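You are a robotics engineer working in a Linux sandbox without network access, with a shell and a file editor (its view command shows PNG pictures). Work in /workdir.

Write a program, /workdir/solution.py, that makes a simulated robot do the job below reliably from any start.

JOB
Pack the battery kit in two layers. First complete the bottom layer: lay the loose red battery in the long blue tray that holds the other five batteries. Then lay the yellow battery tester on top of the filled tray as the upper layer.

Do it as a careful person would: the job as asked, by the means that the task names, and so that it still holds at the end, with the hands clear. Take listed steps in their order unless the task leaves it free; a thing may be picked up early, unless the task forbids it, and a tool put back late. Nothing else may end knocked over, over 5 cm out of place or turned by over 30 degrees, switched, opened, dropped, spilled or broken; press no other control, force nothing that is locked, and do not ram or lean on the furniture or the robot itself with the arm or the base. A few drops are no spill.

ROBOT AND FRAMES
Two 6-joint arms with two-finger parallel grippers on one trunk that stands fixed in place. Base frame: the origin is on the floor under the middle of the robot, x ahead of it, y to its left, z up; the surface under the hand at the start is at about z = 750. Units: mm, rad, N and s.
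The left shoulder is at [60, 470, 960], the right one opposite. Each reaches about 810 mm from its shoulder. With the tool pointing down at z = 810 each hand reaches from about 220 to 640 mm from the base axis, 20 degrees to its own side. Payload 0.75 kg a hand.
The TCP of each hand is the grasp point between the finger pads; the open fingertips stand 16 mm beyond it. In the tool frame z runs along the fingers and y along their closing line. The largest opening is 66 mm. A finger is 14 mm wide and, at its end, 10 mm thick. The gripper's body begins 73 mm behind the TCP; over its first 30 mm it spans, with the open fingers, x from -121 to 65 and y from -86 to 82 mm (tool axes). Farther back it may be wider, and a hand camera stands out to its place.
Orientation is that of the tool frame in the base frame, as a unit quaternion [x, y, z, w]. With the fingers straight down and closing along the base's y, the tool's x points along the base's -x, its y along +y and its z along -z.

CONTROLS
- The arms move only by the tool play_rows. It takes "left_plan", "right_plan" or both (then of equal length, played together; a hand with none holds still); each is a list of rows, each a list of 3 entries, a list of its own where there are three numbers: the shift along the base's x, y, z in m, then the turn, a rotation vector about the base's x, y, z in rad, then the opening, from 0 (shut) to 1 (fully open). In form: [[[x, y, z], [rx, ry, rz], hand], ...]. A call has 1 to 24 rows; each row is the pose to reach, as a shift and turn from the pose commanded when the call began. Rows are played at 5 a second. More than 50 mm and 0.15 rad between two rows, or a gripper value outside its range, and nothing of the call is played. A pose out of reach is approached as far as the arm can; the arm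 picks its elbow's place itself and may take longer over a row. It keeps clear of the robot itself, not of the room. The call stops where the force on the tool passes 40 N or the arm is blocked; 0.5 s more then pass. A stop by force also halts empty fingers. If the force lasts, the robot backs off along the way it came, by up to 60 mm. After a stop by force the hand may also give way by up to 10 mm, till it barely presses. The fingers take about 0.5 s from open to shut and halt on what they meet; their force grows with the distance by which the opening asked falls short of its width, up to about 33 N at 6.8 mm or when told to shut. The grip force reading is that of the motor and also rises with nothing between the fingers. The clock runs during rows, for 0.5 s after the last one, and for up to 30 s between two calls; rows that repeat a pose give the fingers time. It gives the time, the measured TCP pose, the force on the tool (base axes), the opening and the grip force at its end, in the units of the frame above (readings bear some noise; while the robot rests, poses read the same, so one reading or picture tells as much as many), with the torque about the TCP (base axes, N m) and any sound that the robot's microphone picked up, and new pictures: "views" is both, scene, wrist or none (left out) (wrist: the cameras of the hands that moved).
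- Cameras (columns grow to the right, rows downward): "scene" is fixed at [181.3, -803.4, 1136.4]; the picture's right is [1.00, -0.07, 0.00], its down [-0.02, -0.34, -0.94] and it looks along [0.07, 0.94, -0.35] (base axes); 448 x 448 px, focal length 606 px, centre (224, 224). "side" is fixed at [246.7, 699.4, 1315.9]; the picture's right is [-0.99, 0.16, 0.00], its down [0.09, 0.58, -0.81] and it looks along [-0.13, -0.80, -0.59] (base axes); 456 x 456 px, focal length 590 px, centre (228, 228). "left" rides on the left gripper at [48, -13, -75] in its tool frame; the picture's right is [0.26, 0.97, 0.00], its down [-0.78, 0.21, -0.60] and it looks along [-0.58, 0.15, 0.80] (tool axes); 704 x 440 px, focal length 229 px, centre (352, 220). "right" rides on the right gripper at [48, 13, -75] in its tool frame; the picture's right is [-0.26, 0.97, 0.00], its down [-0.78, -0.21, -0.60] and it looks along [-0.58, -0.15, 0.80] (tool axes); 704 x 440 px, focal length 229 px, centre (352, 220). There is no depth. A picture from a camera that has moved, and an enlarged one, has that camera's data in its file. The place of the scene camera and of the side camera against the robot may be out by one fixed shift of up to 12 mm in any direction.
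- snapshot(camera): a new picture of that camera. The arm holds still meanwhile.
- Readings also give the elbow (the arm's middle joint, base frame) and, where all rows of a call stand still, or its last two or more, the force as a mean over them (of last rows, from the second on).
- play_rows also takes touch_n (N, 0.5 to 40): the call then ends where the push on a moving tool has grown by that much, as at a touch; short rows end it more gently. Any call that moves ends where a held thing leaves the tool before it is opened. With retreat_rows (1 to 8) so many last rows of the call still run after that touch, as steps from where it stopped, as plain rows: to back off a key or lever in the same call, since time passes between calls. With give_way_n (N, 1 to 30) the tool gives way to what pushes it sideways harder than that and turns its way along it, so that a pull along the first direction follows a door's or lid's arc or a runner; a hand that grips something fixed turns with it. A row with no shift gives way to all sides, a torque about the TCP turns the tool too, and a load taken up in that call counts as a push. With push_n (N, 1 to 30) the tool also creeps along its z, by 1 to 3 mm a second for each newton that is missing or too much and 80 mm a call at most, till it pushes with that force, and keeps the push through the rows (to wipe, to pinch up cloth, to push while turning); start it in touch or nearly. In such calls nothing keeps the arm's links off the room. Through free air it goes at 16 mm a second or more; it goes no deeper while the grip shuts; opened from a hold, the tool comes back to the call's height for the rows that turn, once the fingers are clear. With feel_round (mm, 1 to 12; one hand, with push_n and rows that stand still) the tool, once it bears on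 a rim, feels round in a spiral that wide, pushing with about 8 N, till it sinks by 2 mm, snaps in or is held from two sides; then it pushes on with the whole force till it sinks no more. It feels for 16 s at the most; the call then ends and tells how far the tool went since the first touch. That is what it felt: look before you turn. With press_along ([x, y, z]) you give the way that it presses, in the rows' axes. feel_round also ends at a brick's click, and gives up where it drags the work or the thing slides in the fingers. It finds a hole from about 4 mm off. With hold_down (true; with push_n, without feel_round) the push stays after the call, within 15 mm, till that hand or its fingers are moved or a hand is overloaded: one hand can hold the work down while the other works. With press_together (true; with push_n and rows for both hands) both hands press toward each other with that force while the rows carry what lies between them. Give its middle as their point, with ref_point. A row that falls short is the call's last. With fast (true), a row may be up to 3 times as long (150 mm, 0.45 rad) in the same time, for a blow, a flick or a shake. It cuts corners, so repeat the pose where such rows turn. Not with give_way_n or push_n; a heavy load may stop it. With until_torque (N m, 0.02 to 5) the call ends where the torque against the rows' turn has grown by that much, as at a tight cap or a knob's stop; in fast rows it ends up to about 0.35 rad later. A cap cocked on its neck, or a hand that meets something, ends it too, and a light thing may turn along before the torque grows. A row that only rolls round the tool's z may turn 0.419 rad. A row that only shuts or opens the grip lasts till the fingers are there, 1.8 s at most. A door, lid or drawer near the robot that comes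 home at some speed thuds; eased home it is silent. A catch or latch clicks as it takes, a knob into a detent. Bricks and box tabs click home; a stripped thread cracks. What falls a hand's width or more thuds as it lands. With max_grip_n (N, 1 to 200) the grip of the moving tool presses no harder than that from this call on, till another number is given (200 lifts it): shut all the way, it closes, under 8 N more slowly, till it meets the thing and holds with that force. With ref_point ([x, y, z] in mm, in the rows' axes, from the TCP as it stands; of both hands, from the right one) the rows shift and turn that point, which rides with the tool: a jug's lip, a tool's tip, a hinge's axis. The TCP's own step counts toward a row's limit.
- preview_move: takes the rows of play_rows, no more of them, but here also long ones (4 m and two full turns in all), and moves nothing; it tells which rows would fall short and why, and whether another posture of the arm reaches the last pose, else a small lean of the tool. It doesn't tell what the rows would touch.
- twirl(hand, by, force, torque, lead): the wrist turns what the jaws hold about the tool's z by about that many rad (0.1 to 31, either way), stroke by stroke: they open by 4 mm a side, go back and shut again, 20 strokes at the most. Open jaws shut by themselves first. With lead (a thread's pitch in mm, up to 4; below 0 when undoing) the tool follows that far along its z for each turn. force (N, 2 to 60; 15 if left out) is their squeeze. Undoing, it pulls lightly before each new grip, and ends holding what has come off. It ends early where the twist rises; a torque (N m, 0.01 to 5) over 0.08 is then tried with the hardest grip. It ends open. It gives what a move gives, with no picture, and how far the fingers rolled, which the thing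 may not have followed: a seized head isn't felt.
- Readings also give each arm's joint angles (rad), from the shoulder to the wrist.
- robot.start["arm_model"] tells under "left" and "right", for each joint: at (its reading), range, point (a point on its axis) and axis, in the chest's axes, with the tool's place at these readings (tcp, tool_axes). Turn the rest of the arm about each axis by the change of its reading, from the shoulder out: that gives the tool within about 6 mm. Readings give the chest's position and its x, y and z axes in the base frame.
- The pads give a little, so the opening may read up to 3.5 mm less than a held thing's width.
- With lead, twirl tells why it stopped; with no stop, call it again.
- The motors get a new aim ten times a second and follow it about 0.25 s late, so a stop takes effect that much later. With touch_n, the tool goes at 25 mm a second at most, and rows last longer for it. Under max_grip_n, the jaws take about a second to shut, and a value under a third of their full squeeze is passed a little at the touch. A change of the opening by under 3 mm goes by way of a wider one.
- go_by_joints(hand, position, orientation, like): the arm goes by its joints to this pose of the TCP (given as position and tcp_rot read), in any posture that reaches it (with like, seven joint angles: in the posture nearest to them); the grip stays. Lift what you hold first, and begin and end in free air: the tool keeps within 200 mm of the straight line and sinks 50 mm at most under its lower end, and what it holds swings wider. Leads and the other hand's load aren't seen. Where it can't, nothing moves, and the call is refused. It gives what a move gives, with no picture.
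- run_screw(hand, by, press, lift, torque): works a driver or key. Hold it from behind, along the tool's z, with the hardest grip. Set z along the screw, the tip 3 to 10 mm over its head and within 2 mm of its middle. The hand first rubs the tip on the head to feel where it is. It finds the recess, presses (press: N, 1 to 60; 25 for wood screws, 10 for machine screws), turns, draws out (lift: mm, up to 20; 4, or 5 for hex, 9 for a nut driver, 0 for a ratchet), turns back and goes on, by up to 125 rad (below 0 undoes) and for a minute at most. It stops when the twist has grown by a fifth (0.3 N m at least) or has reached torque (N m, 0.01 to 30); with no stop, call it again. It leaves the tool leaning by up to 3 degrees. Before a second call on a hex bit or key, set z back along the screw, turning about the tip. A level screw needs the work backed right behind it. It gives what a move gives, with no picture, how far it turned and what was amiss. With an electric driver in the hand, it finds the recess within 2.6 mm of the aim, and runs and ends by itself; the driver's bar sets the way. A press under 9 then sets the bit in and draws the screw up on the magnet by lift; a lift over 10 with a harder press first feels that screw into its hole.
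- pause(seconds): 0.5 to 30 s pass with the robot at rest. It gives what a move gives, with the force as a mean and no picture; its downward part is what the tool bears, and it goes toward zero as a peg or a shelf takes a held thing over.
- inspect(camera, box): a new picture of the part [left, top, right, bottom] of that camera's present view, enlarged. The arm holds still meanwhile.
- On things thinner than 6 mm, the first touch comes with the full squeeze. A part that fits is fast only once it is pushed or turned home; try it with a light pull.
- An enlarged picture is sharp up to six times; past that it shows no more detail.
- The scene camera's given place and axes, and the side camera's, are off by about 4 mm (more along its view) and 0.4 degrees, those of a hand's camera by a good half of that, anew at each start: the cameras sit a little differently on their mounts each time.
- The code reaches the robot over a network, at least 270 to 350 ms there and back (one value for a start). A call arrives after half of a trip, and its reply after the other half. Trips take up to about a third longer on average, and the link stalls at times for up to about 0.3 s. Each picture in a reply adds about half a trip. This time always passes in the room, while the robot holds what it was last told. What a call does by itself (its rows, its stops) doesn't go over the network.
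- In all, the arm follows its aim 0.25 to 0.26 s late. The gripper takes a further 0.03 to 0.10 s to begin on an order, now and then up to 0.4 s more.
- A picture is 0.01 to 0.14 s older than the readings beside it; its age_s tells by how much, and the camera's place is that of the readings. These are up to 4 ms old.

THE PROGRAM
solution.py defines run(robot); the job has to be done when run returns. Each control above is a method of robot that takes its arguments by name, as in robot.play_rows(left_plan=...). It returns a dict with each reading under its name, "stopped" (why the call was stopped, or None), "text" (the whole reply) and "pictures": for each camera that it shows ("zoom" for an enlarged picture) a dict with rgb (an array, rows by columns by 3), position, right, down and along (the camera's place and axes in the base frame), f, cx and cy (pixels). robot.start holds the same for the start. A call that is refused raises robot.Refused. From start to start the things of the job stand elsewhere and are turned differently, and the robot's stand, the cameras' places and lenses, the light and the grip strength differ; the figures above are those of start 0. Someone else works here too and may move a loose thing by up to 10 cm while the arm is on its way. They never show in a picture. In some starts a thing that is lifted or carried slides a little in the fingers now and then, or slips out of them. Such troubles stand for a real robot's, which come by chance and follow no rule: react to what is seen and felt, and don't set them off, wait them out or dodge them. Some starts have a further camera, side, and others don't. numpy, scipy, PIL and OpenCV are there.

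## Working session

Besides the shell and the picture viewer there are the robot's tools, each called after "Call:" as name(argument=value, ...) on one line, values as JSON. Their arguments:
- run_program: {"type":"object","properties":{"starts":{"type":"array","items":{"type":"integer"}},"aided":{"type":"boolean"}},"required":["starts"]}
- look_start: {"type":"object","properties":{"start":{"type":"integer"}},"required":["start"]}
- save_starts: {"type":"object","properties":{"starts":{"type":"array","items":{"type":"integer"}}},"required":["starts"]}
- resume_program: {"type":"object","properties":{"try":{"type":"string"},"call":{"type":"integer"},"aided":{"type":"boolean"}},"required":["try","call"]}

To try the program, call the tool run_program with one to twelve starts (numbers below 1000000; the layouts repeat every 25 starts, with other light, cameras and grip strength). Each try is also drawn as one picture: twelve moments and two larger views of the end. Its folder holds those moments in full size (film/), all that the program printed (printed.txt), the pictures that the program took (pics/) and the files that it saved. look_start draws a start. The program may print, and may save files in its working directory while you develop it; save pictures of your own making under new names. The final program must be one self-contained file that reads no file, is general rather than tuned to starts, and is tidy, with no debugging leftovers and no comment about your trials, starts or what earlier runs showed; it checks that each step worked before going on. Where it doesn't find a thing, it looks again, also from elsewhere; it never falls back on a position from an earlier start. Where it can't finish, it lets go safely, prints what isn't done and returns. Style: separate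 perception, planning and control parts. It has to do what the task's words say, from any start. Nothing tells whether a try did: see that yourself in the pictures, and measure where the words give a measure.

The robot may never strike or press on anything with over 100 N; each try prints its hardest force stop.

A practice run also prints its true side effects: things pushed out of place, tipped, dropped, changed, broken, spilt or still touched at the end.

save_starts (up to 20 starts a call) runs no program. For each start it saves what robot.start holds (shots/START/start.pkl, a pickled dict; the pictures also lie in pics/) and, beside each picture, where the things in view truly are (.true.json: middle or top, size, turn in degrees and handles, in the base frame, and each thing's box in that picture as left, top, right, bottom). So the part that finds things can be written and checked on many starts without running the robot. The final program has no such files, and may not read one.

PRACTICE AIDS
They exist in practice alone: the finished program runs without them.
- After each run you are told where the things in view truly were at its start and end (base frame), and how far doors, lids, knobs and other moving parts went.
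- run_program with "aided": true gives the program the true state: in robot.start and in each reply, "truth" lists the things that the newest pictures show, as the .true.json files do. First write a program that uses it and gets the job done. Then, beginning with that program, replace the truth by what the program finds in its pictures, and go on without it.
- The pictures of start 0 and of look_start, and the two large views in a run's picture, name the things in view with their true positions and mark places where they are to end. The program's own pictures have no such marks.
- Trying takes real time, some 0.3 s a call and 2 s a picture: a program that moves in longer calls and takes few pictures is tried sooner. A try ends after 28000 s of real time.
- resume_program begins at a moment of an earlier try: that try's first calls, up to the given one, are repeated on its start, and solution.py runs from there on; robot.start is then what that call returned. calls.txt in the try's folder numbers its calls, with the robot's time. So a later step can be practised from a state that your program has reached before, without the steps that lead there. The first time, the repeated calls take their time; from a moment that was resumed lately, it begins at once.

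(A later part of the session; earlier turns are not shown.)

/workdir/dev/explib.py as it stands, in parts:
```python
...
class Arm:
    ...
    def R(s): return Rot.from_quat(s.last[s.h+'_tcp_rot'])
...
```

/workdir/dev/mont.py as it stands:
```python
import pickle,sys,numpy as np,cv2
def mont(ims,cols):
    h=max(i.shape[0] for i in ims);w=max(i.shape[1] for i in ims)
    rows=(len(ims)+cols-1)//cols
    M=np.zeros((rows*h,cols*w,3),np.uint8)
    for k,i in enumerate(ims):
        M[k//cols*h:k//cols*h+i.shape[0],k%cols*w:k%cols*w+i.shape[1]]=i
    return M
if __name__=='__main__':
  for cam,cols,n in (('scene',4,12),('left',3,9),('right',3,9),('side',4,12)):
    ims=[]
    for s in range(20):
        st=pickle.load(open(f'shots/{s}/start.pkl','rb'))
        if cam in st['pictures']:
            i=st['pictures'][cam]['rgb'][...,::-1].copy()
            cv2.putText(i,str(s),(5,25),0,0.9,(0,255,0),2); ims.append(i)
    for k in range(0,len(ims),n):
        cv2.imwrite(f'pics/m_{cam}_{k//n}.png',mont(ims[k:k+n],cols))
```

View /workdir/start0/pics/000_scene.png

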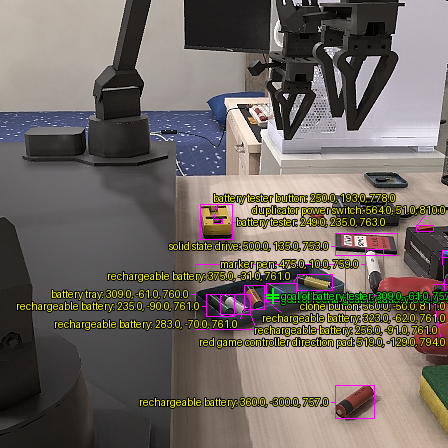

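View /workdir/pics/m_scene_0.png

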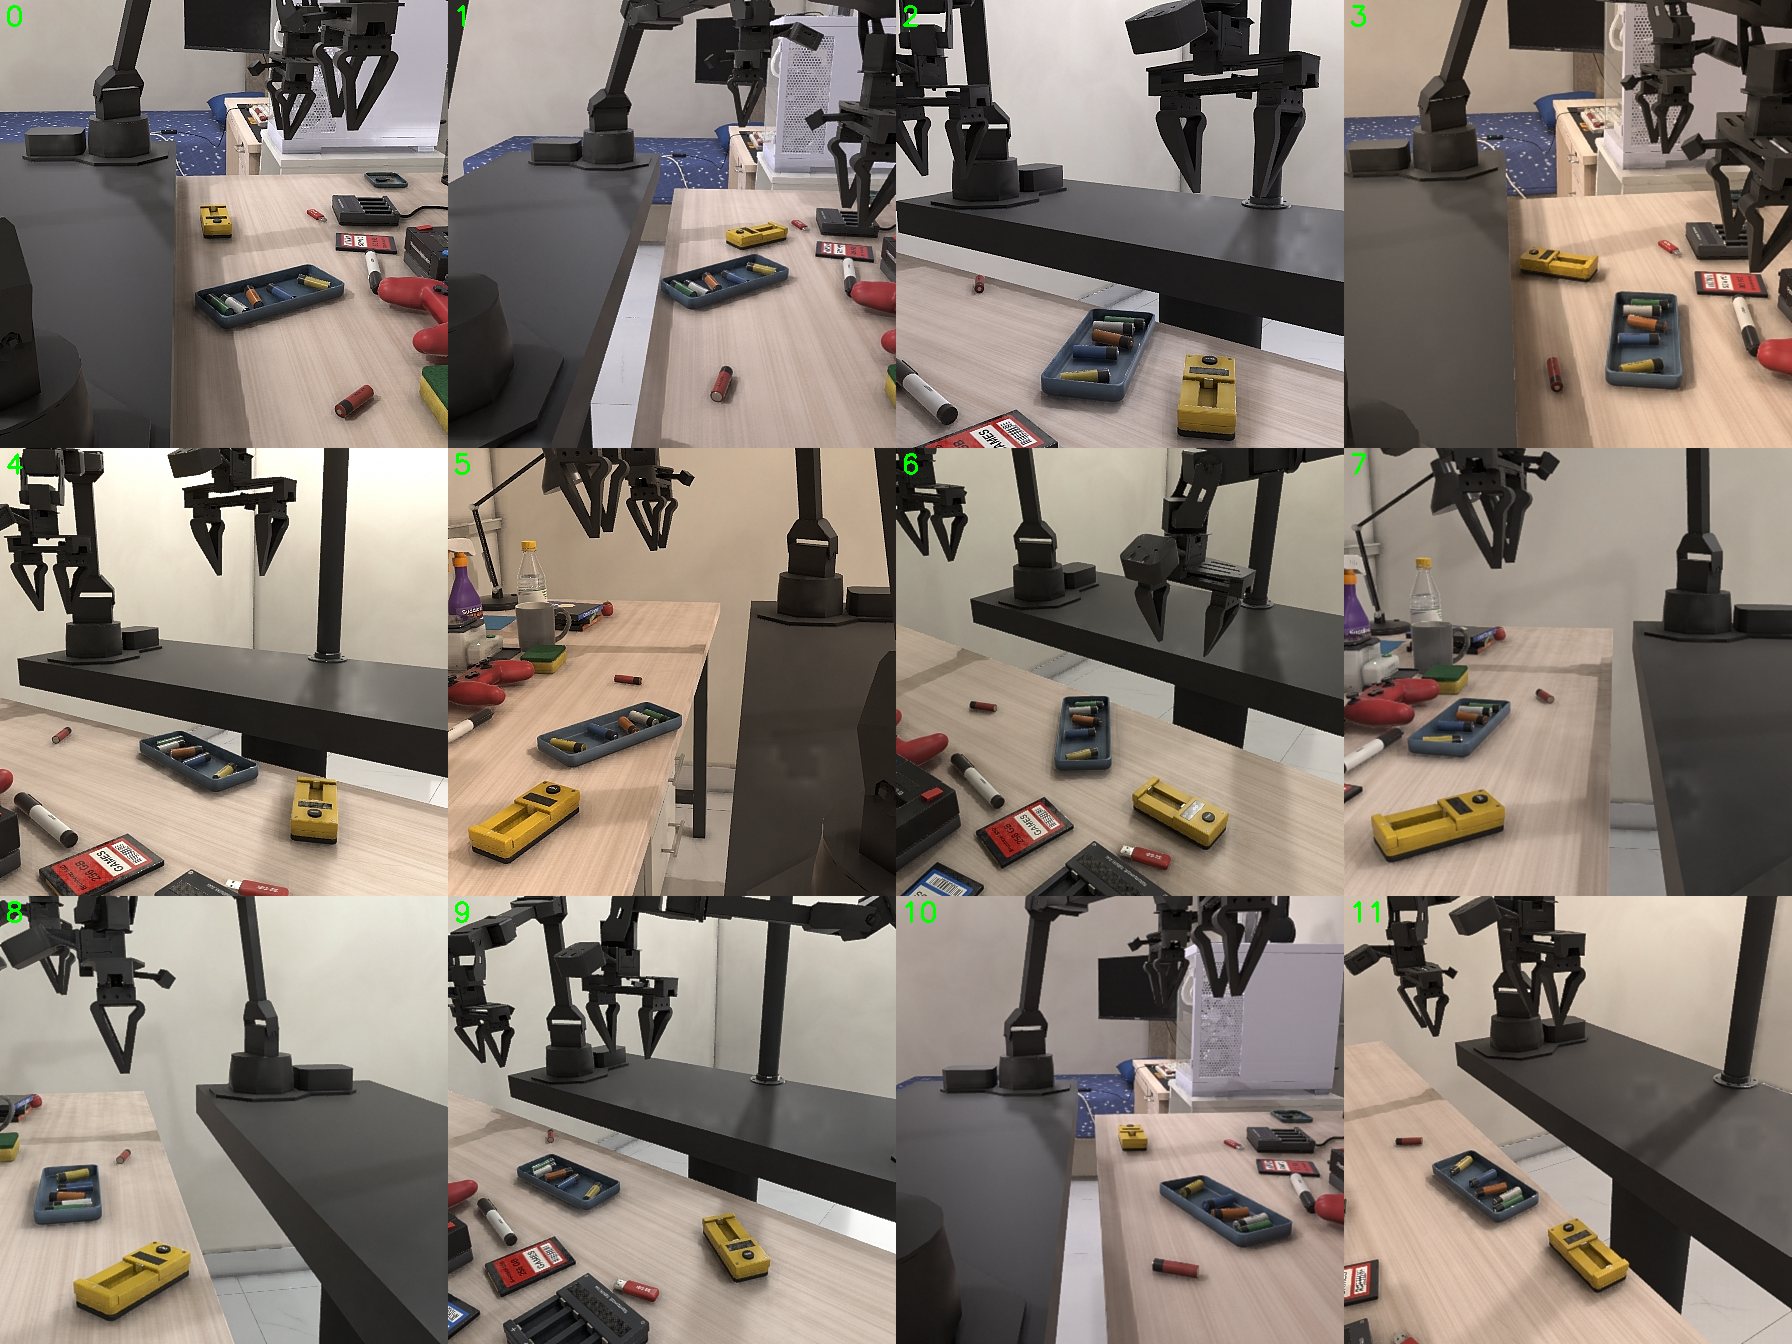

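View /workdir/pics/m_right_0.png

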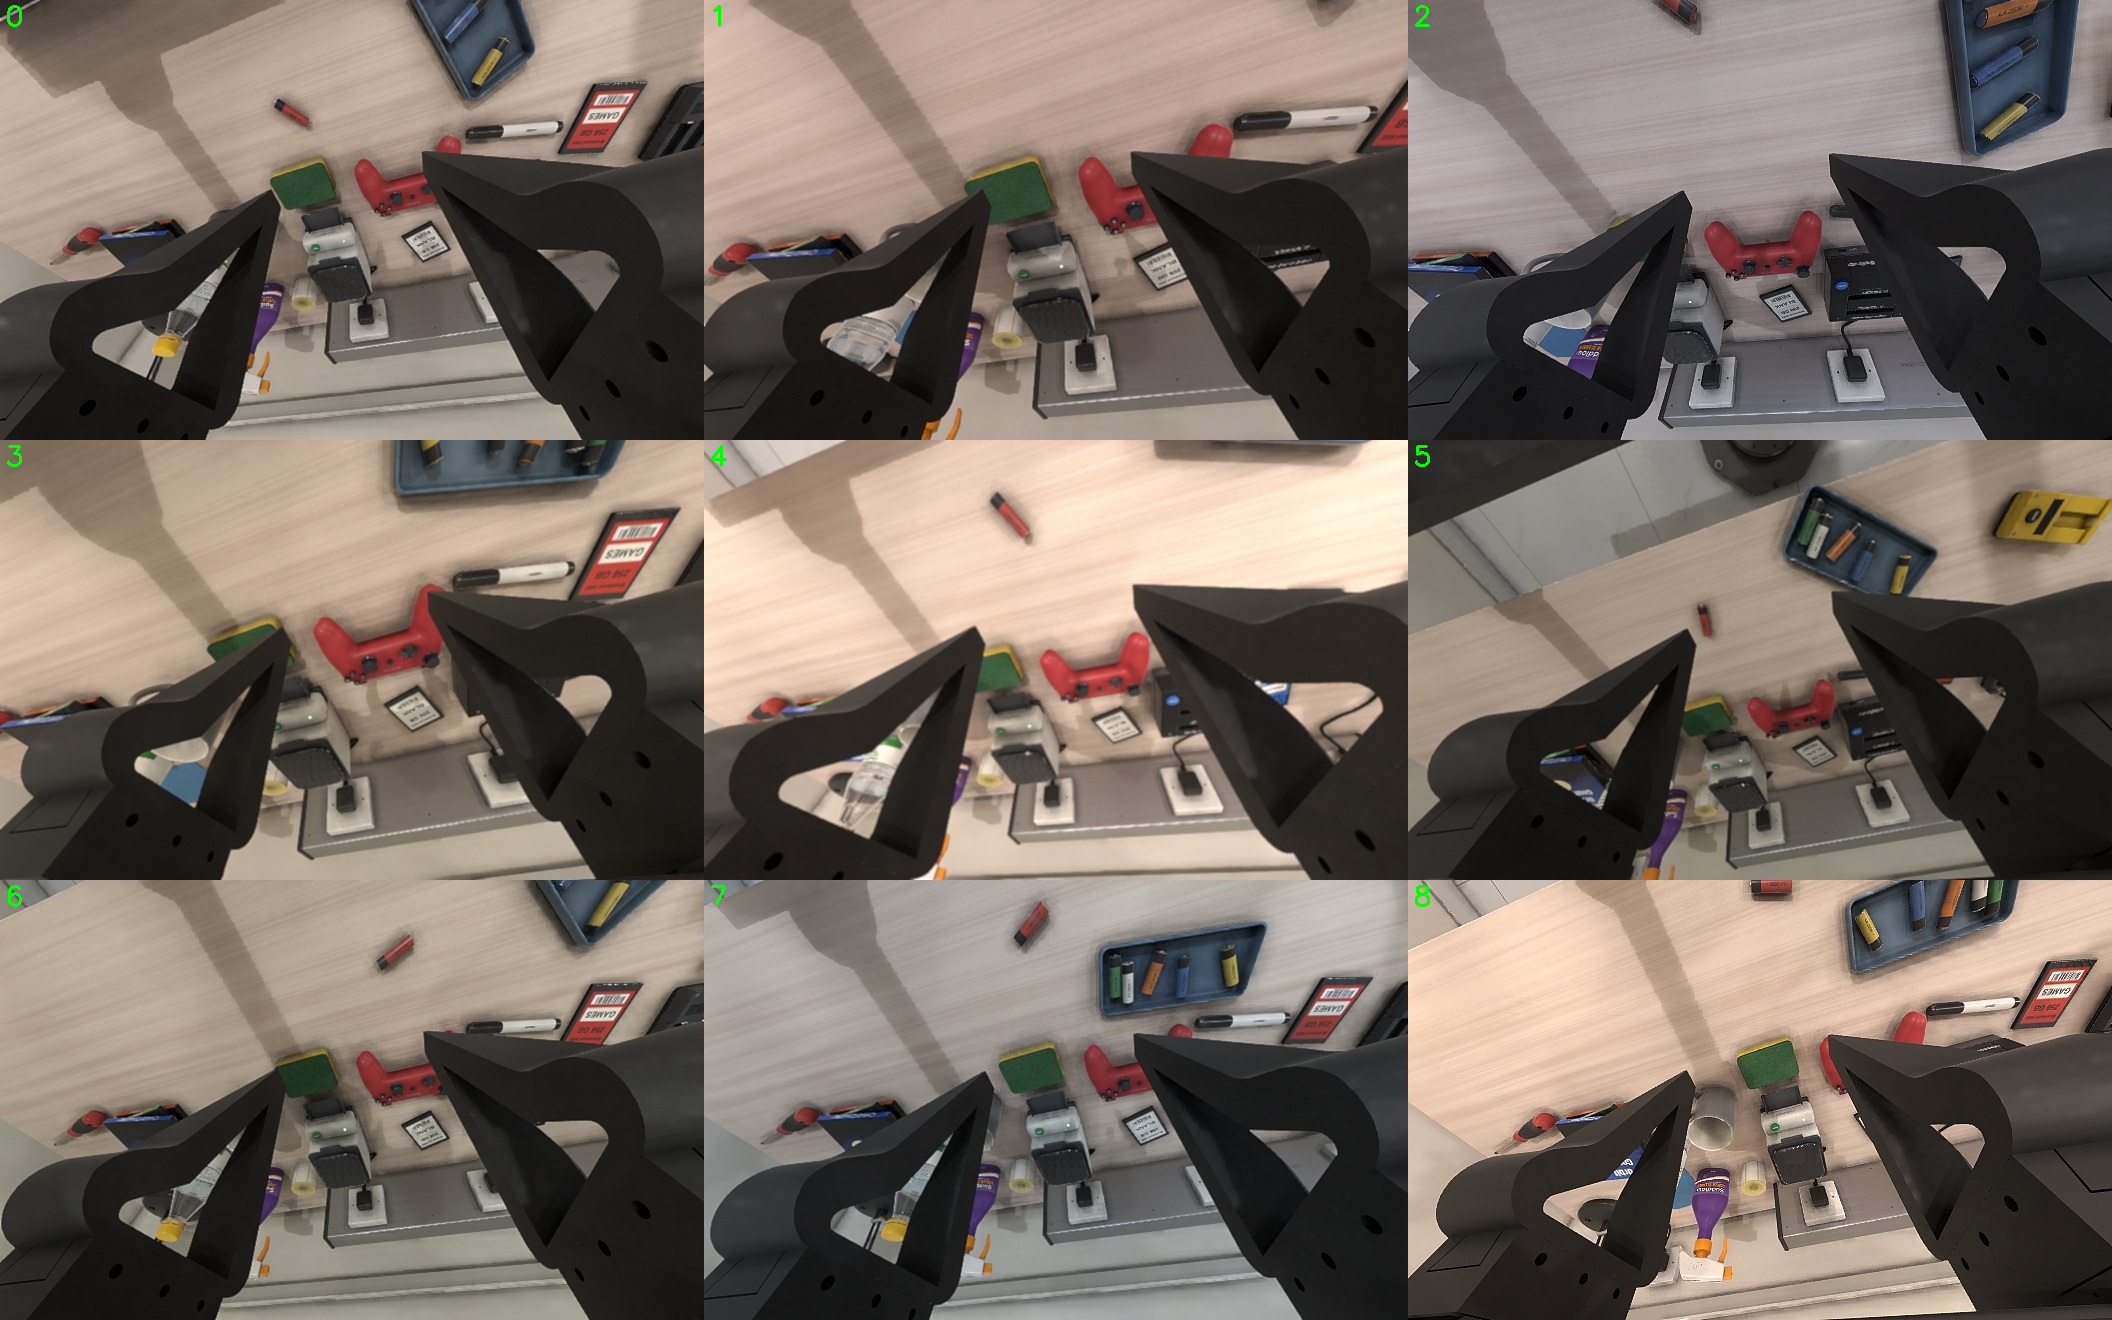

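```bash
mkdir -p /workdir/src && cd /workdir/src && cat > a_geometry.py <<'EOF'
"""Pack the battery kit: the red battery goes into the blue tray, the yellow tester on top of it.

Lengths are in mm and angles in rad. Things are found by colour, measured by fitting their outlines
to the hand cameras' pictures, and approached in stages with a fresh look before each one.
"""
import itertools
from dataclasses import dataclass, replace

import cv2
import numpy as np
from scipy.spatial.transform import Rotation

# ======================================================================================== geometry

DEG = np.pi / 180
UP = np.array([0.0, 0.0, 1.0])
TABLE_Z = 750.0


def turn(vector):
    return Rotation.from_rotvec(np.asarray(vector, float)).as_matrix()


def turn_vector(matrix):
    return Rotation.from_matrix(matrix).as_rotvec()


def wrap(angle, period=2 * np.pi):
    return (angle + period / 2) % period - period / 2


def ramp(value, zero, one):
    return np.clip((value - zero) / (one - zero), 0, 1)


class Pose:
    """A rigid placement: position t and rotation matrix R."""

    def __init__(self, t=(0, 0, 0), R=np.eye(3)):
        self.t, self.R = np.array(t, float), np.array(R, float)

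    def __matmul__(self, other):
        return Pose(self.apply(other.t), self.R @ other.R)

    def inverse(self):
        return Pose(-self.t @ self.R, self.R.T)

    def apply(self, points):
        return np.asarray(points, float) @ self.R.T + self.t

    def shifted(self, shift):
        return Pose(self.t + shift, self.R)

    def nudged(self, step):
        """Shifted by step[:3] and turned on the spot by the rotation vector step[3:]."""
        return Pose(self.t + step[:3], turn(step[3:]) @ self.R)

    @property
    def yaw(self):
        return np.arctan2(self.R[1, 0], self.R[0, 0])


def level(x, y, z, yaw):
    return Pose((x, y, z), turn(yaw * UP))


def axes_of(picture):
    """The camera's pose as a picture reports it."""
    axes = np.column_stack([picture["right"], picture["down"], picture["along"]])
    return Pose(picture["position"], Rotation.from_matrix(axes).as_matrix())

EOF
cat > b_perception.py <<'EOF'

# ====================================================================================== perception

def rounded_ring(x0, x1, half_width, radius, z):
    """Points round a rectangle with rounded corners at height z."""
    y = half_width - radius
    centres = np.repeat([(x1 - radius, y), (x0 + radius, y), (x0 + radius, -y), (x1 - radius, -y)], 5, 0)
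    angles = (np.arange(4)[:, None] + np.linspace(0, 1, 5)).ravel() * np.pi / 2
    return np.c_[centres + radius * np.c_[np.cos(angles), np.sin(angles)], np.full(20, z)]


def bevelled_block(x0, x1, half_width, radius, z0, z1, bevel):
    return np.vstack([rounded_ring(x0 + inset, x1 - inset, half_width - inset, radius - inset, z)
                      for inset, z in ((bevel, z0), (0, z0 + bevel), (0, z1 - bevel), (bevel, z1))])


class Shape:
    """The coloured part of a thing, as convex solids with marks of another colour on them."""
    name = colour = None
    solids = marks = ()
    footprint = None        # length and width of the coloured part
    levels = None           # heights, in the thing's frame, between which it has that footprint
    rest = 0.0              # height of the thing's origin over what it lies on
    symmetric = True        # whether its outline is the same after half a turn

    def outlines(self, view, pose):
        """Closed lines in the thing's frame, each with 1 if the colour is inside it, else -1."""
        lines = []
        for parts, sign in ((self.solids, 1), (self.marks, -1)):
            for points in parts:
                pixels = view.project(pose.apply(points)).astype(np.float32)
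                lines.append((points[cv2.convexHull(pixels, returnPoints=False).ravel()], sign))
        return lines

    def shows(self, points):
        """Which points of the outlines are modelled well enough to be fitted."""
        return np.ones(len(points), bool)

    def settled(self, view, pose):
        """The fitted pose with whatever the outline leaves open decided; None for a look-alike."""
        return pose


class Tray(Shape):
    name, colour = "tray", "blue"
    solids = [np.vstack([rounded_ring(inset - 100, 100 - inset, 42.6 - inset, 10 - inset, z)
                         for inset, z in ((0.8, 3.2), (0, 18.3), (1, 20))])]
    body = solids[0]
    footprint, levels = (200, 85), (3, 19)
    inside = np.array([94.0, 37.0])     # half length and half width of its floor
    floor, rim = 3.7, 20.0


class Tester(Shape):
    """The origin is the middle of its underside; x points to the end with the button."""
    name, colour = "tester", "yellow"
    solids = [bevelled_block(x0, x1, 24.95, 2.5, 6.4, top, 1.65)
              for x0, x1, top in ((6.4, 57.5, 26.5), (-52.5, 52.5, 23.1), (-57.5, -47.2, 25.9))]
    marks = [rounded_ring(13.1, 27.0, 18.9, 0.05, 26.55),
             np.vstack([rounded_ring(34.13, 49.87, 7.87, 7.87, z) for z in (26.5, 29.2)])]
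    body = bevelled_block(-57.5, 57.5, 25, 2.5, 0, 27, 1)
    footprint, levels = (115, 50), (8, 23)
    symmetric = False
    width, middle = 50.0, np.array([0.0, 0.0, 0.0])


class Battery(Shape):
    """The origin is on the axis, in the middle of the red sleeve; x points to the black band."""
    name, colour = "battery", "red"
    radius, sleeve, length = 7.0, 35.5, 50.0
    body = bevelled_block(-18, 32, 7, 1, -7, 7, 0.5)
    footprint, levels, rest = (36, 13), (-4.5, 4.5), 7.0
    width, middle = 14.0, np.array([7.0, 0.0, 0.0])

    def facing_arc(self, view, pose, x, share=1.0):
        """Points round the battery at x, over that share of the side which faces the camera."""
        _, y, z = pose.inverse().apply(view.pose.t)
        spread = np.arccos(min(self.radius / np.hypot(y, z), 0.9))
        angles = np.arctan2(z, y) + spread * share * np.linspace(-1, 1, 15)
        return np.c_[np.full(15, x), self.radius * np.cos(angles), self.radius * np.sin(angles)]

    def outlines(self, view, pose):
        near, far = (self.facing_arc(view, pose, x) for x in (-self.sleeve / 2, self.sleeve / 2))
        return [(np.vstack([near, far[::-1]]), 1)]

    def settled(self, view, pose):
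        def brightness(x):
            pixels = view.project(pose.apply(self.facing_arc(view, pose, x, 0.6)))
            pixels = pixels[view.clear(pixels)]
            return np.median(view.sample(view.rgb, pixels).max(1)) if len(pixels) > 4 else np.nan

        sleeve = np.nanmax([brightness(x) for x in (-12, 0, 12)] + [1.0])
        ahead, behind = (brightness(x) / sleeve for x in (23, -23))
        if min(ahead, behind) > 0.75 and not np.isnan(ahead + behind):
            return None
        flipped = behind < ahead or ahead > 0.75 or (np.isnan(ahead) and behind < 0.4)
        along = pose.R[:, 0] * (-1 if flipped else 1)
        across = np.cross(UP, along) / np.linalg.norm(np.cross(UP, along))
        return Pose(pose.t, np.column_stack([along, across, np.cross(along, across)]))


class Fingers(Shape):
    """Both fingers in the tool frame, at a given opening."""
    name, colour = "fingers", "dark"
    tip_z = 16.6
    TIP = [(7.9, 0, tip_z), (-2.3, 0, tip_z), (8, 1.4, tip_z), (-2.3, 1.4, tip_z),
           (16, 0, -25), (-6.2, 0, -25), (16.7, 19, -25), (-6.2, 19, -25)]
    BULK = [(8, 0, 17), (-3, 0, 17), (8, 2, 17), (-3, 2, 17), (18, 0, -28), (19, 24, -28),
            (-12, 24, -28), (20, 0, -62), (-25, 0, -62), (20, 45, -62), (-25, 45, -62)]

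    def __init__(self, opening):
        self.solids, self.bulk = ([(np.array(points) + (0, opening / 2, 0)) * (1, side, 1)
                                   for side in (-1, 1)] for points in (self.TIP, self.BULK))

    def shows(self, points):
        return points[:, 2] > -12


TRAY, TESTER, BATTERY = Tray(), Tester(), Battery()


class View:
    """A picture with its camera's pose, and a mask of the parts that nothing is known to hide."""
    WOOD = np.array([0.10, 0.08])       # log(red / green) and log(green / blue) of the table top

    def __init__(self, picture, pose, pivot, cast):
        self.rgb = np.asarray(picture["rgb"], np.float32)
        self.pose, self.pivot = pose, pivot     # the pose's error is a turn about the pivot
        self.focal = picture["f"]
        self.centre = np.array([picture["cx"], picture["cy"]]) - 0.5
        self.size = np.array(self.rgb.shape[1::-1])
        self.open = np.pad(np.ones(self.size[::-1] - 6, np.float32), 3)
        logs = np.log(cv2.GaussianBlur(self.rgb, (0, 0), 0.6) + 8)
        self.chroma = (-np.diff(logs, axis=2) - cast).astype(np.float32)
        red_green, green_blue = self.chroma.transpose(2, 0, 1)
        self.colours = {
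            "red": ramp(red_green, 0.33, 0.6) * ramp(green_blue, 0.45, 0.28),
            "yellow": ramp(green_blue, 0.3, 0.7) * ramp(red_green, 0.55, 0.4),
            "blue": ramp(red_green + green_blue, 0.08, -0.17),
            "dark": logs.max(2) / -1.2}

    def project(self, points):
        local = (np.asarray(points, float) - self.pose.t) @ self.pose.R
        return self.centre + self.focal * local[..., :2] / np.maximum(local[..., 2:], 1)

    def scale_at(self, point):
        """Pixels per mm at that point."""
        return self.focal / max((point - self.pose.t) @ self.pose.R[:, 2], 30)

    @staticmethod
    def sample(image, pixels):
        grid = pixels.astype(np.float32).reshape(len(pixels), -1, 2)
        values = cv2.remap(image, grid, None, cv2.INTER_LINEAR, borderMode=cv2.BORDER_REPLICATE)
        return values.reshape(pixels.shape[:-1] + image.shape[2:])

    def clear(self, pixels):
        return self.sample(self.open, pixels) > 0.5

    def hide(self, points):
        """Marks what lies behind the convex hull of these points as hidden."""
        hull = cv2.convexHull(self.project(points).clip(-2e4, 2e4).astype(np.int32))
        cv2.fillConvexPoly(self.open, hull, 0)
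        cv2.polylines(self.open, [hull], True, 0, int(5 + self.focal / 80))

    def colour_cast(self):
        """How far the table's colour in this picture is from its usual one."""
        pixels = self.project(plane_grid((380, 0), (130, 350), 10, TABLE_Z))
        pixels = pixels[self.clear(pixels)]
        if len(pixels) < 50:
            return np.zeros(2)
        light = self.sample(self.rgb, pixels).max(1)
        wood = self.sample(self.chroma, pixels[light >= np.median(light)])
        return np.clip(np.median(wood, 0) - self.WOOD, -0.15, 0.15)


def plane_grid(centre, half_size, cell, z):
    """Points of a level plane, rows along y and columns along x."""
    xs, ys = (np.arange(c - h, c + h, cell) for c, h in zip(centre, half_size))
    x, y = np.meshgrid(xs, ys)
    return np.dstack([x, y, np.full(x.shape, z)])


def spread(shift, angle):
    """Variances of a pose: of its shift along and its turn about x, y and z."""
    return np.r_[np.ones(3) * shift, np.ones(3) * angle] ** 2


@dataclass
class Belief:
    """A joint Gaussian estimate of a thing's pose and of the error in the camera's reported pose."""
    pose: Pose
    error: np.ndarray       # the shift and the turn that take the reported pose to the true one
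    covariance: np.ndarray  # of the thing's six numbers, then of the error's
    support: float = 0.0    # share of the visible outline that lay on an edge of the thing's colour
    visible: float = 0.0    # share of the outline that was in view

    @classmethod
    def about(cls, pose, variances, error=np.zeros(6), error_covariance=1e-10 * np.eye(6)):
        covariance = np.diag(np.r_[variances, np.zeros(6)])
        covariance[6:, 6:] = error_covariance
        return cls(pose, error, covariance)

    def stepped(self, step):
        return replace(self, pose=self.pose.nudged(step[:6]), error=self.error + step[6:])

    def loosened(self, variances):
        return replace(self, covariance=self.covariance + np.diag(variances))

    def to_reported(self, pivot):
        """The change from the true frame to the one in which the camera's pose is reported."""
        return Pose(pivot) @ Pose(pivot).nudged(self.error).inverse()

    def in_view(self, view):
        return self.to_reported(view.pivot) @ self.pose

    @property
    def confirmed(self):
        return self.support > 0.7 and self.visible > 0.25


def outline_samples(view, shape, pose):
    """Visible points of the shape's outline, their normals in the picture, and the share in view."""
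    lines = [(line, sign, view.project(pose.apply(line))) for line, sign in shape.outlines(view, pose)]
    points, normals, in_view, in_all = [], [], 0.0, 1e-9
    for line, sign, corners in lines:
        steps = np.linalg.norm(np.roll(line, -1, 0) - line, axis=1)
        sides = np.roll(corners, -1, 0) - corners
        count = int(np.clip(np.linalg.norm(sides, axis=1).sum() / 4, 24, 200))
        ends = np.cumsum(steps)
        arc = (np.arange(count) + 0.5) * ends[-1] / count
        k = np.searchsorted(ends, arc)
        left = ((ends[k] - arc) / steps[k])[:, None]
        samples = left * line[k] + (1 - left) * np.roll(line, -1, 0)[k]
        pixels = view.project(pose.apply(samples))
        outward = np.sign(cv2.contourArea(corners.astype(np.float32), True)) * sides[k, ::-1] * (1, -1)
        outward /= np.linalg.norm(outward, axis=1, keepdims=True) + 1e-9
        outer = shape.shows(samples)
        for other, other_sign, polygon in lines:
            if other is not line and sign == other_sign:
                polygon = polygon.astype(np.float32)
                outer &= np.array([cv2.pointPolygonTest(polygon, tuple(p), True) < 0.5 for p in pixels])
        seen = outer & view.clear(pixels)
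        points.append(samples[seen])
        normals.append(sign * outward[seen])
        in_view += seen.mean() * ends[-1]
        in_all += outer.mean() * ends[-1]
    return np.vstack(points), np.vstack(normals), in_view / in_all


def find_edges(view, colour, pixels, normals, reach):
    """Along each normal, the offset at which the colour ends, and how clearly it does."""
    offsets = np.arange(-reach - 5, reach + 5.1, 0.5)
    tracks = pixels[:, None] + offsets[:, None] * normals[:, None]
    sideways = (normals[:, ::-1] * (-1, 1))[:, None]
    amount, rgb = (sum(view.sample(image, tracks + k * sideways) for k in (-1, 0, 1)) / 3
                   for image in (view.colours[colour], view.rgb))
    total = np.cumsum(np.pad(amount, ((0, 0), (1, 0))), 1)
    k = np.arange(10, len(offsets) - 10)
    drop = (total[:, k] - total[:, k - 6] - total[:, k + 7] + total[:, k + 1]) / 6
    drop *= view.clear(tracks)[:, k]
    best = np.argmax(drop * (1 - 0.3 * (offsets[k] / reach) ** 2), 1)
    rows = np.arange(len(pixels))
    window = k[best, None] + np.arange(-3, 4)
    slope = (np.gradient(rgb, axis=1) ** 2).sum(2)[rows[:, None], window] + 1e-6
    slope = np.maximum(slope - 0.4 * slope.max(1, keepdims=True), 0)
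    return (slope * offsets[window]).sum(1) / slope.sum(1), drop[rows, best]


def fit(view, shape, prior, reach_mm=10):
    """Updates a belief by moving the shape's outline onto the picture's edges, coarse to fine."""
    scale = view.scale_at(prior.in_view(view).t)
    noise = 0.4 + 0.04 * scale
    stiffness = np.linalg.inv(prior.covariance)
    step, probes = np.zeros(12), 1e-4 * np.eye(12)
    for reach in np.geomspace(np.clip(reach_mm * scale, 5, 80), 3, 8):
        pose = prior.stepped(step).in_view(view)
        points, normals, visible = outline_samples(view, shape, pose)
        if len(points) < 10:
            return replace(prior, support=0.0, visible=0.0)
        pixels = view.project(pose.apply(points))
        offsets, clearness = find_edges(view, shape.colour, pixels, normals, reach)
        edges = pixels + offsets[:, None] * normals

        def misfit(trial):
            moved = view.project(prior.stepped(trial).in_view(view).apply(points))
            return ((moved - edges) * normals).sum(1)

        for _ in range(2):
            residual = misfit(step)
            jacobian = np.column_stack([misfit(step + probe) - residual for probe in probes]) / 1e-4
            weight = (clearness > 0.25) / (1 + (residual / max(noise, reach / 4)) ** 2)
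            weight *= 20 * visible / len(points) / max(noise, reach / 8) ** 2
            information = stiffness + (jacobian.T * weight) @ jacobian
            step = step - np.linalg.solve(information, stiffness @ step + jacobian.T @ (weight * residual))
    support = np.mean((clearness > 0.25) & (abs(misfit(step)) < 2.5 * noise))
    return replace(prior.stepped(step), covariance=np.linalg.inv(information), support=support, visible=visible)


def search(view, shape, to_reported, centre, half_size, base_z=TABLE_Z):
    """Level poses in a region at which the colour's footprint matches the shape's, best first."""
    length, width = shape.footprint
    cell = max(1.5, width / 16)
    layers = []
    for height in shape.levels:
        grid = plane_grid(centre, half_size, cell, base_z + shape.rest + height)
        pixels = view.project(to_reported.apply(grid))
        layers.append((2 * view.sample(view.colours[shape.colour], pixels) - 1) * view.clear(pixels))
    footprint = np.minimum(*layers).astype(np.float32)

    border = 5 + width / 5
    count = int(np.hypot(length / 2 + border, width / 2 + border) / cell)
    x, y = np.meshgrid(*[np.arange(-count, count + 1) * cell] * 2)
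    yaws, scores = np.arange(0, np.pi, 7.5 * DEG), []
    for yaw in yaws:
        outside = np.maximum(abs(x * np.cos(yaw) + y * np.sin(yaw)) - length / 2,
                             abs(y * np.cos(yaw) - x * np.sin(yaw)) - width / 2)
        inner, ring = outside < 0, (outside > cell) & (outside < border)
        kernel = (inner / inner.sum() - ring / ring.sum()) / 2
        scores.append(cv2.filter2D(footprint, -1, kernel.astype(np.float32), borderType=cv2.BORDER_CONSTANT))
    best, best_yaw = np.max(scores, 0), yaws[np.argmax(scores, 0)]
    poses = []
    while len(poses) < 4 and best.max() > 0.3:
        row, column = np.unravel_index(best.argmax(), best.shape)
        poses.append(level(*grid[row, column, :2], base_z + shape.rest, best_yaw[row, column]))
        cv2.circle(best, (int(column), int(row)), int(0.6 * length / cell), 0, -1)
    return poses


def identify(view, shape, prior):
    """Fits the shape either way round; None unless the picture bears it out."""
    half_turn = np.r_[np.zeros(5), np.pi, np.zeros(6)]
    priors = [prior] if shape.symmetric else [prior, prior.stepped(half_turn)]
    belief = max((fit(view, shape, each) for each in priors), key=lambda each: each.support)
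    pose = shape.settled(view, belief.in_view(view)) if belief.confirmed else None
    return pose and replace(belief, pose=belief.to_reported(view.pivot).inverse() @ pose)

EOF
cd /workdir && cat > dev/load.py <<'EOF'
import glob,pickle,json,sys
src=''.join(open(f).read() for f in sorted(glob.glob('/workdir/src/[a-e]_*.py')))
exec(compile(src,'main','exec'),globals())
np.set_printoptions(precision=2,suppress=True,linewidth=170)
from mont import mont
def truth(s):
    th={}
    for f in glob.glob(f'/workdir/shots/{s%25}/pics/*.true.json'):
        for t in json.load(open(f))['things']:
            if 'size' in t and 'centre' in t:
                c=t['centre'];a=np.radians(t['yaw'])
                if t['name']=='battery tray': th['tray']=level(c[0],c[1],750,a)
                if t['name']=='battery tester': th['tester']=level(c[0],c[1],750,a-np.pi/2)
                if t['name']=='rechargeable battery' and c[2]<759: th['battery']=level(c[0],c[1],757,a+np.pi/2)@Pose(-BATTERY.middle)
    return th
MOUNT={}
for h,s in(('left',-1),('right',1)):
    al=np.array([-.577,-.153*s,.802]);ri=np.array([-.256*s,.9667,0]);MOUNT[h]=Pose((47.7,12.8*s,-75.3),Rotation.from_matrix(np.c_[ri,np.cross(al,ri),al]).as_matrix())
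def mkview(pic,h=None,cast=np.zeros(2),w=66,shift=np.zeros(3)):
    P=axes_of(pic)
    if not h: return View(pic,P,P.t,cast)
    tool=P@MOUNT[h].inverse();v=View(pic,tool@Pose(-shift)@MOUNT[h],tool.t,cast);v.tool=tool
    for b in Fingers(w).bulk: v.hide(tool.apply(b))
    return v
def draw(view,shape=None,pose=None,im=None,col=(0,255,0)):
    if im is None:
        im=view.rgb[...,::-1].clip(0,255).astype(np.uint8).copy()
        cs,_=cv2.findContours((view.open>.5).astype(np.uint8),cv2.RETR_LIST,cv2.CHAIN_APPROX_SIMPLE);cv2.drawContours(im,cs,-1,(255,128,0),1)
    if pose is not None:
        P,n,_=outline_samples(view,shape,pose)
        for e in view.project(pose.apply(P)): cv2.circle(im,tuple((e*16).astype(int)),14,col,-1,cv2.LINE_AA,4)
    return im
EOF
cat > dev/t_search.py <<'EOF'
from load import *
import time
ims=[]
for s in range(20):
    st=pickle.load(open(f'/workdir/shots/{s}/start.pkl','rb'));T=truth(s)
    for cam,pic in st['pictures'].items():
        h=cam if cam in MOUNT else None
        cast=mkview(pic,h).colour_cast();v=mkview(pic,h,cast);line=f'{s:2d} {cam:5s} {cast}';im=draw(v)
        for sh in(TRAY,TESTER,BATTERY):
            vis=outline_samples(v,sh,T[sh.name])[2];out=[]
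            for p in search(v,sh,Pose(),(400,0),(260,480)):
                b=Belief.about(p,spread((20,20,.5),(.005,.005,.3)),np.zeros(6),np.diag(spread(5,3.5*DEG) if h else spread(8,.4*DEG)))
                r=identify(v,sh,b);d=np.linalg.norm((r.pose if r else p).t-T[sh.name].t)
                if r: out.append(f'[{d:.0f} {wrap(r.pose.yaw-T[sh.name].yaw,np.pi if sh is TRAY else 2*np.pi)/DEG:.0f}d s{r.support:.2f}]');draw(v,sh,r.in_view(v),im)
                else: out.append(f'x{d:.0f}')
            line+=f' | {sh.name} v{vis:.1f} '+' '.join(out)
        print(line);cv2.imwrite(f'/workdir/pics/s_{s}_{cam}.png',im)
EOF
cd dev && time python3 t_search.py
```

```text
 0 scene [-0.   -0.01] | tray v1.0 [9 -0d s1.00] | tester v1.0 x13 | battery v1.0 x445 x138 [11 -1d s0.83] x424
 0 right [0.01 0.  ] | tray v0.5 x14 | tester v0.0  | battery v1.0 [6 1d s0.96] x118 x442 x233
 0 left  [-0.04 -0.01] | tray v0.5 [5 -1d s0.99] | tester v0.9 [3 -0d s0.94] | battery v0.0 x113 [420 142d s0.79] x421 x466
 0 side  [-0.01  0.01] | tray v1.0 [9 0d s0.91] | tester v1.0 [5 0d s0.92] | battery v1.0 x198 x118 x104 x129
 1 scene [-0.   -0.03] | tray v1.0 [13 -1d s0.96] x516 | tester v1.0 x35 | battery v1.0 x467 x234 [9 0d s0.71] x305
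 1 right [0.03 0.  ] | tray v0.0  | tester v0.0  | battery v0.0 x307 x484 x231 x303
 1 left  [-0.01 -0.03] | tray v0.6 [7 3d s0.93] | tester v0.9 [13 3d s0.92] x71 | battery v0.0 x487 x530 x509 x512
 1 side  [0.06 0.03] | tray v1.0 [14 -0d s0.78] | tester v1.0 [5 -0d s0.93] | battery v1.0 x436 x613 x522 x480
 2 scene [-0.01 -0.04] | tray v1.0 [9 0d s0.85] | tester v1.0 [10 -0d s0.90] | battery v1.0 x447
 2 right [-0.04 -0.08] | tray v0.5 x12 x114 | tester v0.0  | battery v0.3 x295 x259 x366 x353
 2 left  [-0.06 -0.1 ] | tray v0.5 x71 x49 | tester v1.0 [5 5d s0.98] | battery v0.0 x538 [475 -57d s0.92] x523
 2 side  [-0.04 -0.07] | tray v1.0 [4 0d s0.95] | tester v1.0 [6 -0d s0.86] | battery v1.0 x482 x450 x356 x265
 3 scene [0.06 0.07] | tray v1.0 [17 0d s0.96] | tester v1.0 [11 2d s0.73] | battery v1.0 x353 x374 x253 x274
 3 right [0.02 0.05] | tray v0.5 [9 3d s0.99] | tester v0.0  | battery v0.0 x349 x311 x319 x360
 3 left  [0.   0.05] | tray v0.3  | tester v0.0  | battery v0.0 x369 x415 x243 x300
 3 side  [0.01 0.05] | tray v1.0 [11 0d s0.94] | tester v1.0 [8 -0d s0.75] | battery v1.0 x423 x418 x344 x377
 4 scene [0.   0.03] | tray v1.0 [11 -0d s0.99] | tester v1.0 [12 -0d s0.87] | battery v1.0 x399 x429 x179
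 4 right [-0.    0.03] | tray v0.4  | tester v0.0  | battery v1.0 [9 -0d s0.96] x197 x298 x306
 4 left  [-0.06  0.  ] | tray v0.9 [9 0d s0.89] | tester v0.9 [6 0d s0.91] | battery v1.0 x530 [18 -2d s0.93] x404 x447
 4 side  [0.02 0.04] | tray v1.0 [10 -1d s0.92] | tester v1.0 [10 -0d s0.96] | battery v1.0 x389 x421 [9 -1d s0.92] x518
 5 scene [0.07 0.09] | tray v1.0 [8 1d s1.00] | tester v1.0 [7 0d s0.94] x568 | battery v1.0 [9 3d s0.92] x231 x191 x218
 5 right [-0.    0.03] | tray v0.9 [11 1d s0.96] | tester v0.7 [5 1d s0.94] | battery v1.0 [9 3d s0.92] x225 x261 x275
 5 left  [0.02 0.04] | tray v0.8 [12 -1d s0.95] | tester v1.0 [6 -3d s0.97] | battery v1.0 x553 x416 [15 -0d s0.92] x461
 5 side  [0.04 0.06] | tray v1.0 [3 0d s0.96] | tester v1.0 [3 -0d s0.94] | battery v1.0 [3 -1d s0.75] x241 [421 179d s0.73] x270
 6 scene [-0.01  0.03] | tray v1.0 [12 1d s0.92] | tester v1.0 [6 0d s0.74] | battery v1.0 x444 x350 x313 x237
 6 right [-0.03  0.01] | tray v0.4  | tester v0.0  | battery v1.0 [10 0d s0.96] x160 x216 x191
 6 left  [-0.05  0.01] | tray v0.5 x106 x24 | tester v1.0 [20 -0d s0.89] | battery v0.0 x467 x374 x349 x40
 6 side  [-0.05  0.02] | tray v1.0 [5 1d s0.85] | tester v1.0 [27 -1d s0.73] | battery v1.0 x303 x338 x157 x430
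 7 scene [0.01 0.01] | tray v1.0 [7 -0d s1.00] | tester v1.0 [7 -0d s0.94] | battery v1.0 x234 x267 x310 x216
 7 right [-0.07 -0.05] | tray v1.0 [3 1d s0.95] | tester v0.0  | battery v1.0 [14 -1d s0.83] x432 x186 x277
 7 left  [-0.07 -0.07] | tray v0.6 [18 3d s1.00] | tester v1.0 [9 2d s0.97] [73 -177d s0.79] | battery v0.0 x458 x501 [16 5d s0.92] x479
 7 side  [-0.06 -0.07] | tray v1.0 [18 1d s0.84] | tester v1.0 [10 0d s0.91] | battery v1.0 x435 x245 x314 [411 -124d s1.00]
 8 scene [-0.03 -0.  ] | tray v1.0 [2 -0d s0.98] | tester v1.0 [6 -0d s0.88] | battery v1.0 
 8 right [0.04 0.04] | tray v0.6 [5 4d s0.94] | tester v0.0  | battery v0.0 x442 x416 x241 x269
 8 left  [0.02 0.02] | tray v0.6 [13 3d s0.94] | tester v1.0 [5 2d s0.97] | battery v0.0 x454 x494 x474
 8 side  [0.01 0.01] | tray v1.0 [5 -0d s0.88] | tester v1.0 [8 0d s0.86] | battery v1.0 x457 x496 x209 x331
 9 scene [-0.02 -0.01] | tray v1.0 [1 0d s1.00] | tester v1.0 [2 -0d s0.93] x72 | battery v1.0 x431 x466 x540 x238
 9 right [-0.05 -0.04] | tray v0.7 [10 1d s0.96] | tester v0.0  | battery v0.0 x274 x369 x370 x359
 9 left  [-0.04 -0.02] | tray v1.0 [20 -3d s0.93] | tester v1.0 [18 -3d s0.89] | battery v0.0 x427 x468 x229 [467 122d s0.83]
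 9 side  [-0.03 -0.02] | tray v1.0 [8 0d s1.00] | tester v1.0 x7 | battery v1.0 x425 x356 [12 0d s0.92] x462
10 scene [ 0.02 -0.02] | tray v1.0 [14 -0d s0.97] | tester v1.0 x25 | battery v1.0 x407 [19 0d s0.83] x255 x296
10 right [-0.03 -0.04] | tray v1.0 [12 4d s0.81] | tester v0.0  | battery v1.0 [14 0d s0.92] x286 x200 x293
10 left  [ 0.01 -0.03] | tray v1.0 [12 -2d s0.91] | tester v1.0 [5 -2d s0.99] | battery v0.0 x505 x385 x427 x213
10 side  [ 0.01 -0.01] | tray v1.0 [8 -0d s0.97] | tester v1.0 [13 -2d s0.79] | battery v1.0 x391 x431 x309 [14 -2d s0.92]
11 scene [0.03 0.03] | tray v1.0 [4 1d s1.00] | tester v1.0 [10 0d s0.91] | battery v1.0 [12 4d s0.92]
11 right [0.   0.02] | tray v0.7 [6 1d s0.92] | tester v0.0  | battery v1.0 [15 1d s0.88] x187 x220 x240
11 left  [0.01 0.02] | tray v0.8 [12 0d s0.91] | tester v1.0 [8 2d s0.96] | battery v1.0 x508 [13 7d s0.92] x372 x416
11 side  [0.   0.01] | tray v1.0 x8 | tester v1.0 [9 -0d s0.87] | battery v1.0 [8 -0d s0.88] x208 x231 x206
12 scene [-0.01 -0.01] | tray v1.0 [9 1d s1.00] | tester v1.0 [10 -0d s0.96] x61 | battery v1.0 x451
12 right [-0.04 -0.  ] | tray v0.3  | tester v0.0  | battery v1.0 [12 1d s0.92] x240 x323 x260
12 left  [0. 0.] | tray v1.0 [17 5d s0.89] | tester v1.0 [19 4d s0.89] | battery v1.0 x478 x521 x501 [593 50d s0.75]
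12 side  [-0.    0.03] | tray v1.0 [3 0d s0.97] | tester v1.0 x7 | battery v1.0 x440 x480 x238 [6 1d s0.88]
13 scene [-0.02 -0.03] | tray v1.0 [4 -0d s1.00] | tester v1.0 [5 0d s0.98] | battery v1.0 x91 x293 x189 x121
13 right [-0.03 -0.05] | tray v0.4  | tester v0.0  | battery v1.0 [35 -1d s0.92] x306 x85 x273
13 left  [ 0.02 -0.01] | tray v0.6 [10 2d s0.97] | tester v1.0 [4 1d s0.92] | battery v1.0 x419 [10 3d s0.93] x270 x314
13 side  [ 0.01 -0.01] | tray v1.0 [11 -0d s0.91] | tester v1.0 [1 0d s0.94] | battery v1.0 x287 [441 128d s0.79] x244 x109
14 scene [ 0.02 -0.  ] | tray v1.0 [10 -0d s1.00] | tester v1.0 [10 -1d s0.98] | battery v1.0 x157 x196 x301 x160
14 right [-0.01 -0.03] | tray v0.5 [3 2d s0.95] | tester v0.0  | battery v1.0 [13 2d s0.92] x171 x158 x241
14 left  [ 0.03 -0.  ] | tray v0.7 [5 -1d s0.96] | tester v1.0 [7 -1d s0.77] | battery v1.0 x380 [17 -4d s0.86] x333 [447 -159d s0.89]
14 side  [-0.01 -0.03] | tray v1.0 [6 -0d s1.00] | tester v1.0 x16 | battery v1.0 x340 x244 x472 x179
15 scene [-0.02 -0.05] | tray v1.0 [11 -0d s0.88] x465 | tester v1.0 x6 | battery v1.0 [8 1d s0.85]
15 right [-0.01 -0.04] | tray v0.4  | tester v0.7 [11 -2d s0.96] | battery v0.9 [11 -2d s1.00] x243 x249 x335
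15 left  [-0.   -0.03] | tray v0.2  | tester v1.0 [7 1d s0.98] | battery v0.0 x469 x402 x226 x367
15 side  [ 0.   -0.03] | tray v1.0 [8 -0d s1.00] | tester v1.0 [8 -0d s0.95] | battery v1.0 x413 x379 [8 3d s0.92] x326
16 scene [-0.03 -0.01] | tray v1.0 [3 1d s1.00] | tester v1.0 [8 -0d s0.94] | battery v1.0 x426 x461 x582 x181
16 right [-0.01  0.  ] | tray v0.8 [7 1d s0.98] | tester v0.4 [14 -1d s0.93] | battery v0.8 [503 -127d s0.76] x216 x214 x107
16 left  [-0.03 -0.03] | tray v1.0 [2 2d s0.98] | tester v1.0 [8 1d s0.94] | battery v0.0 x420 x465 x443 x412
16 side  [-0.01  0.01] | tray v1.0 [16 0d s0.85] | tester v1.0 [3 0d s0.75] | battery v1.0 x464 x427 x215 [4 -1d s0.92]
17 scene [-0.05 -0.07] | tray v1.0 x299 [9 -1d s0.99] | tester v1.0 x21 | battery v1.0 x458 x341 x263 x276
17 right [-0.05 -0.05] | tray v0.6 [10 2d s0.95] | tester v0.4  | battery v1.0 x596 x264 x155 x252
17 left  [-0.06 -0.06] | tray v0.5  | tester v0.9 [22 -6d s0.99] | battery v0.0 x603 x244 x485 x177
17 side  [ 0.01 -0.03] | tray v1.0 [17 -0d s0.93] | tester v1.0 [7 0d s0.98] | battery v1.0 x479 x435 x151 [8 1d s0.75]
18 scene [-0.02 -0.04] | tray v1.0 [7 0d s0.94] | tester v1.0 x17 | battery v1.0 x274 x406 x420 x292
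18 right [0.02 0.  ] | tray v0.5 [9 3d s0.89] | tester v0.0  | battery v0.0 x355 x259 x330 x360
18 left  [ 0.   -0.04] | tray v0.5 [7 0d s0.99] | tester v1.0 [8 0d s0.93] | battery v0.0 x436 x397 [424 165d s0.83] x287
18 side  [0.07 0.03] | tray v1.0 [15 1d s0.84] | tester v1.0 [9 -0d s0.97] | battery v1.0 [9 1d s0.88] x236 x307 x281
19 scene [-0.02 -0.05] | tray v1.0 [5 0d s0.99] | tester v1.0  | battery v1.0 x352 x381 x145 x76
19 right [-0.05 -0.04] | tray v0.0  | tester v0.0  | battery v1.0 [8 -1d s0.92] x353 x174 x159
19 left  [-0.02 -0.03] | tray v0.7 [34 3d s0.88] | tester v0.8 [18 5d s0.97] | battery v1.0 [349 111d s0.92] x344 x391 x491
19 side  [ 0.02 -0.01] | tray v1.0 [11 -0d s1.00] | tester v1.0 x11 | battery v1.0 [391 115d s0.79] x499 x194 x344
real	1m46.365s
user	1m43.211s
sys	0m2.959s
```

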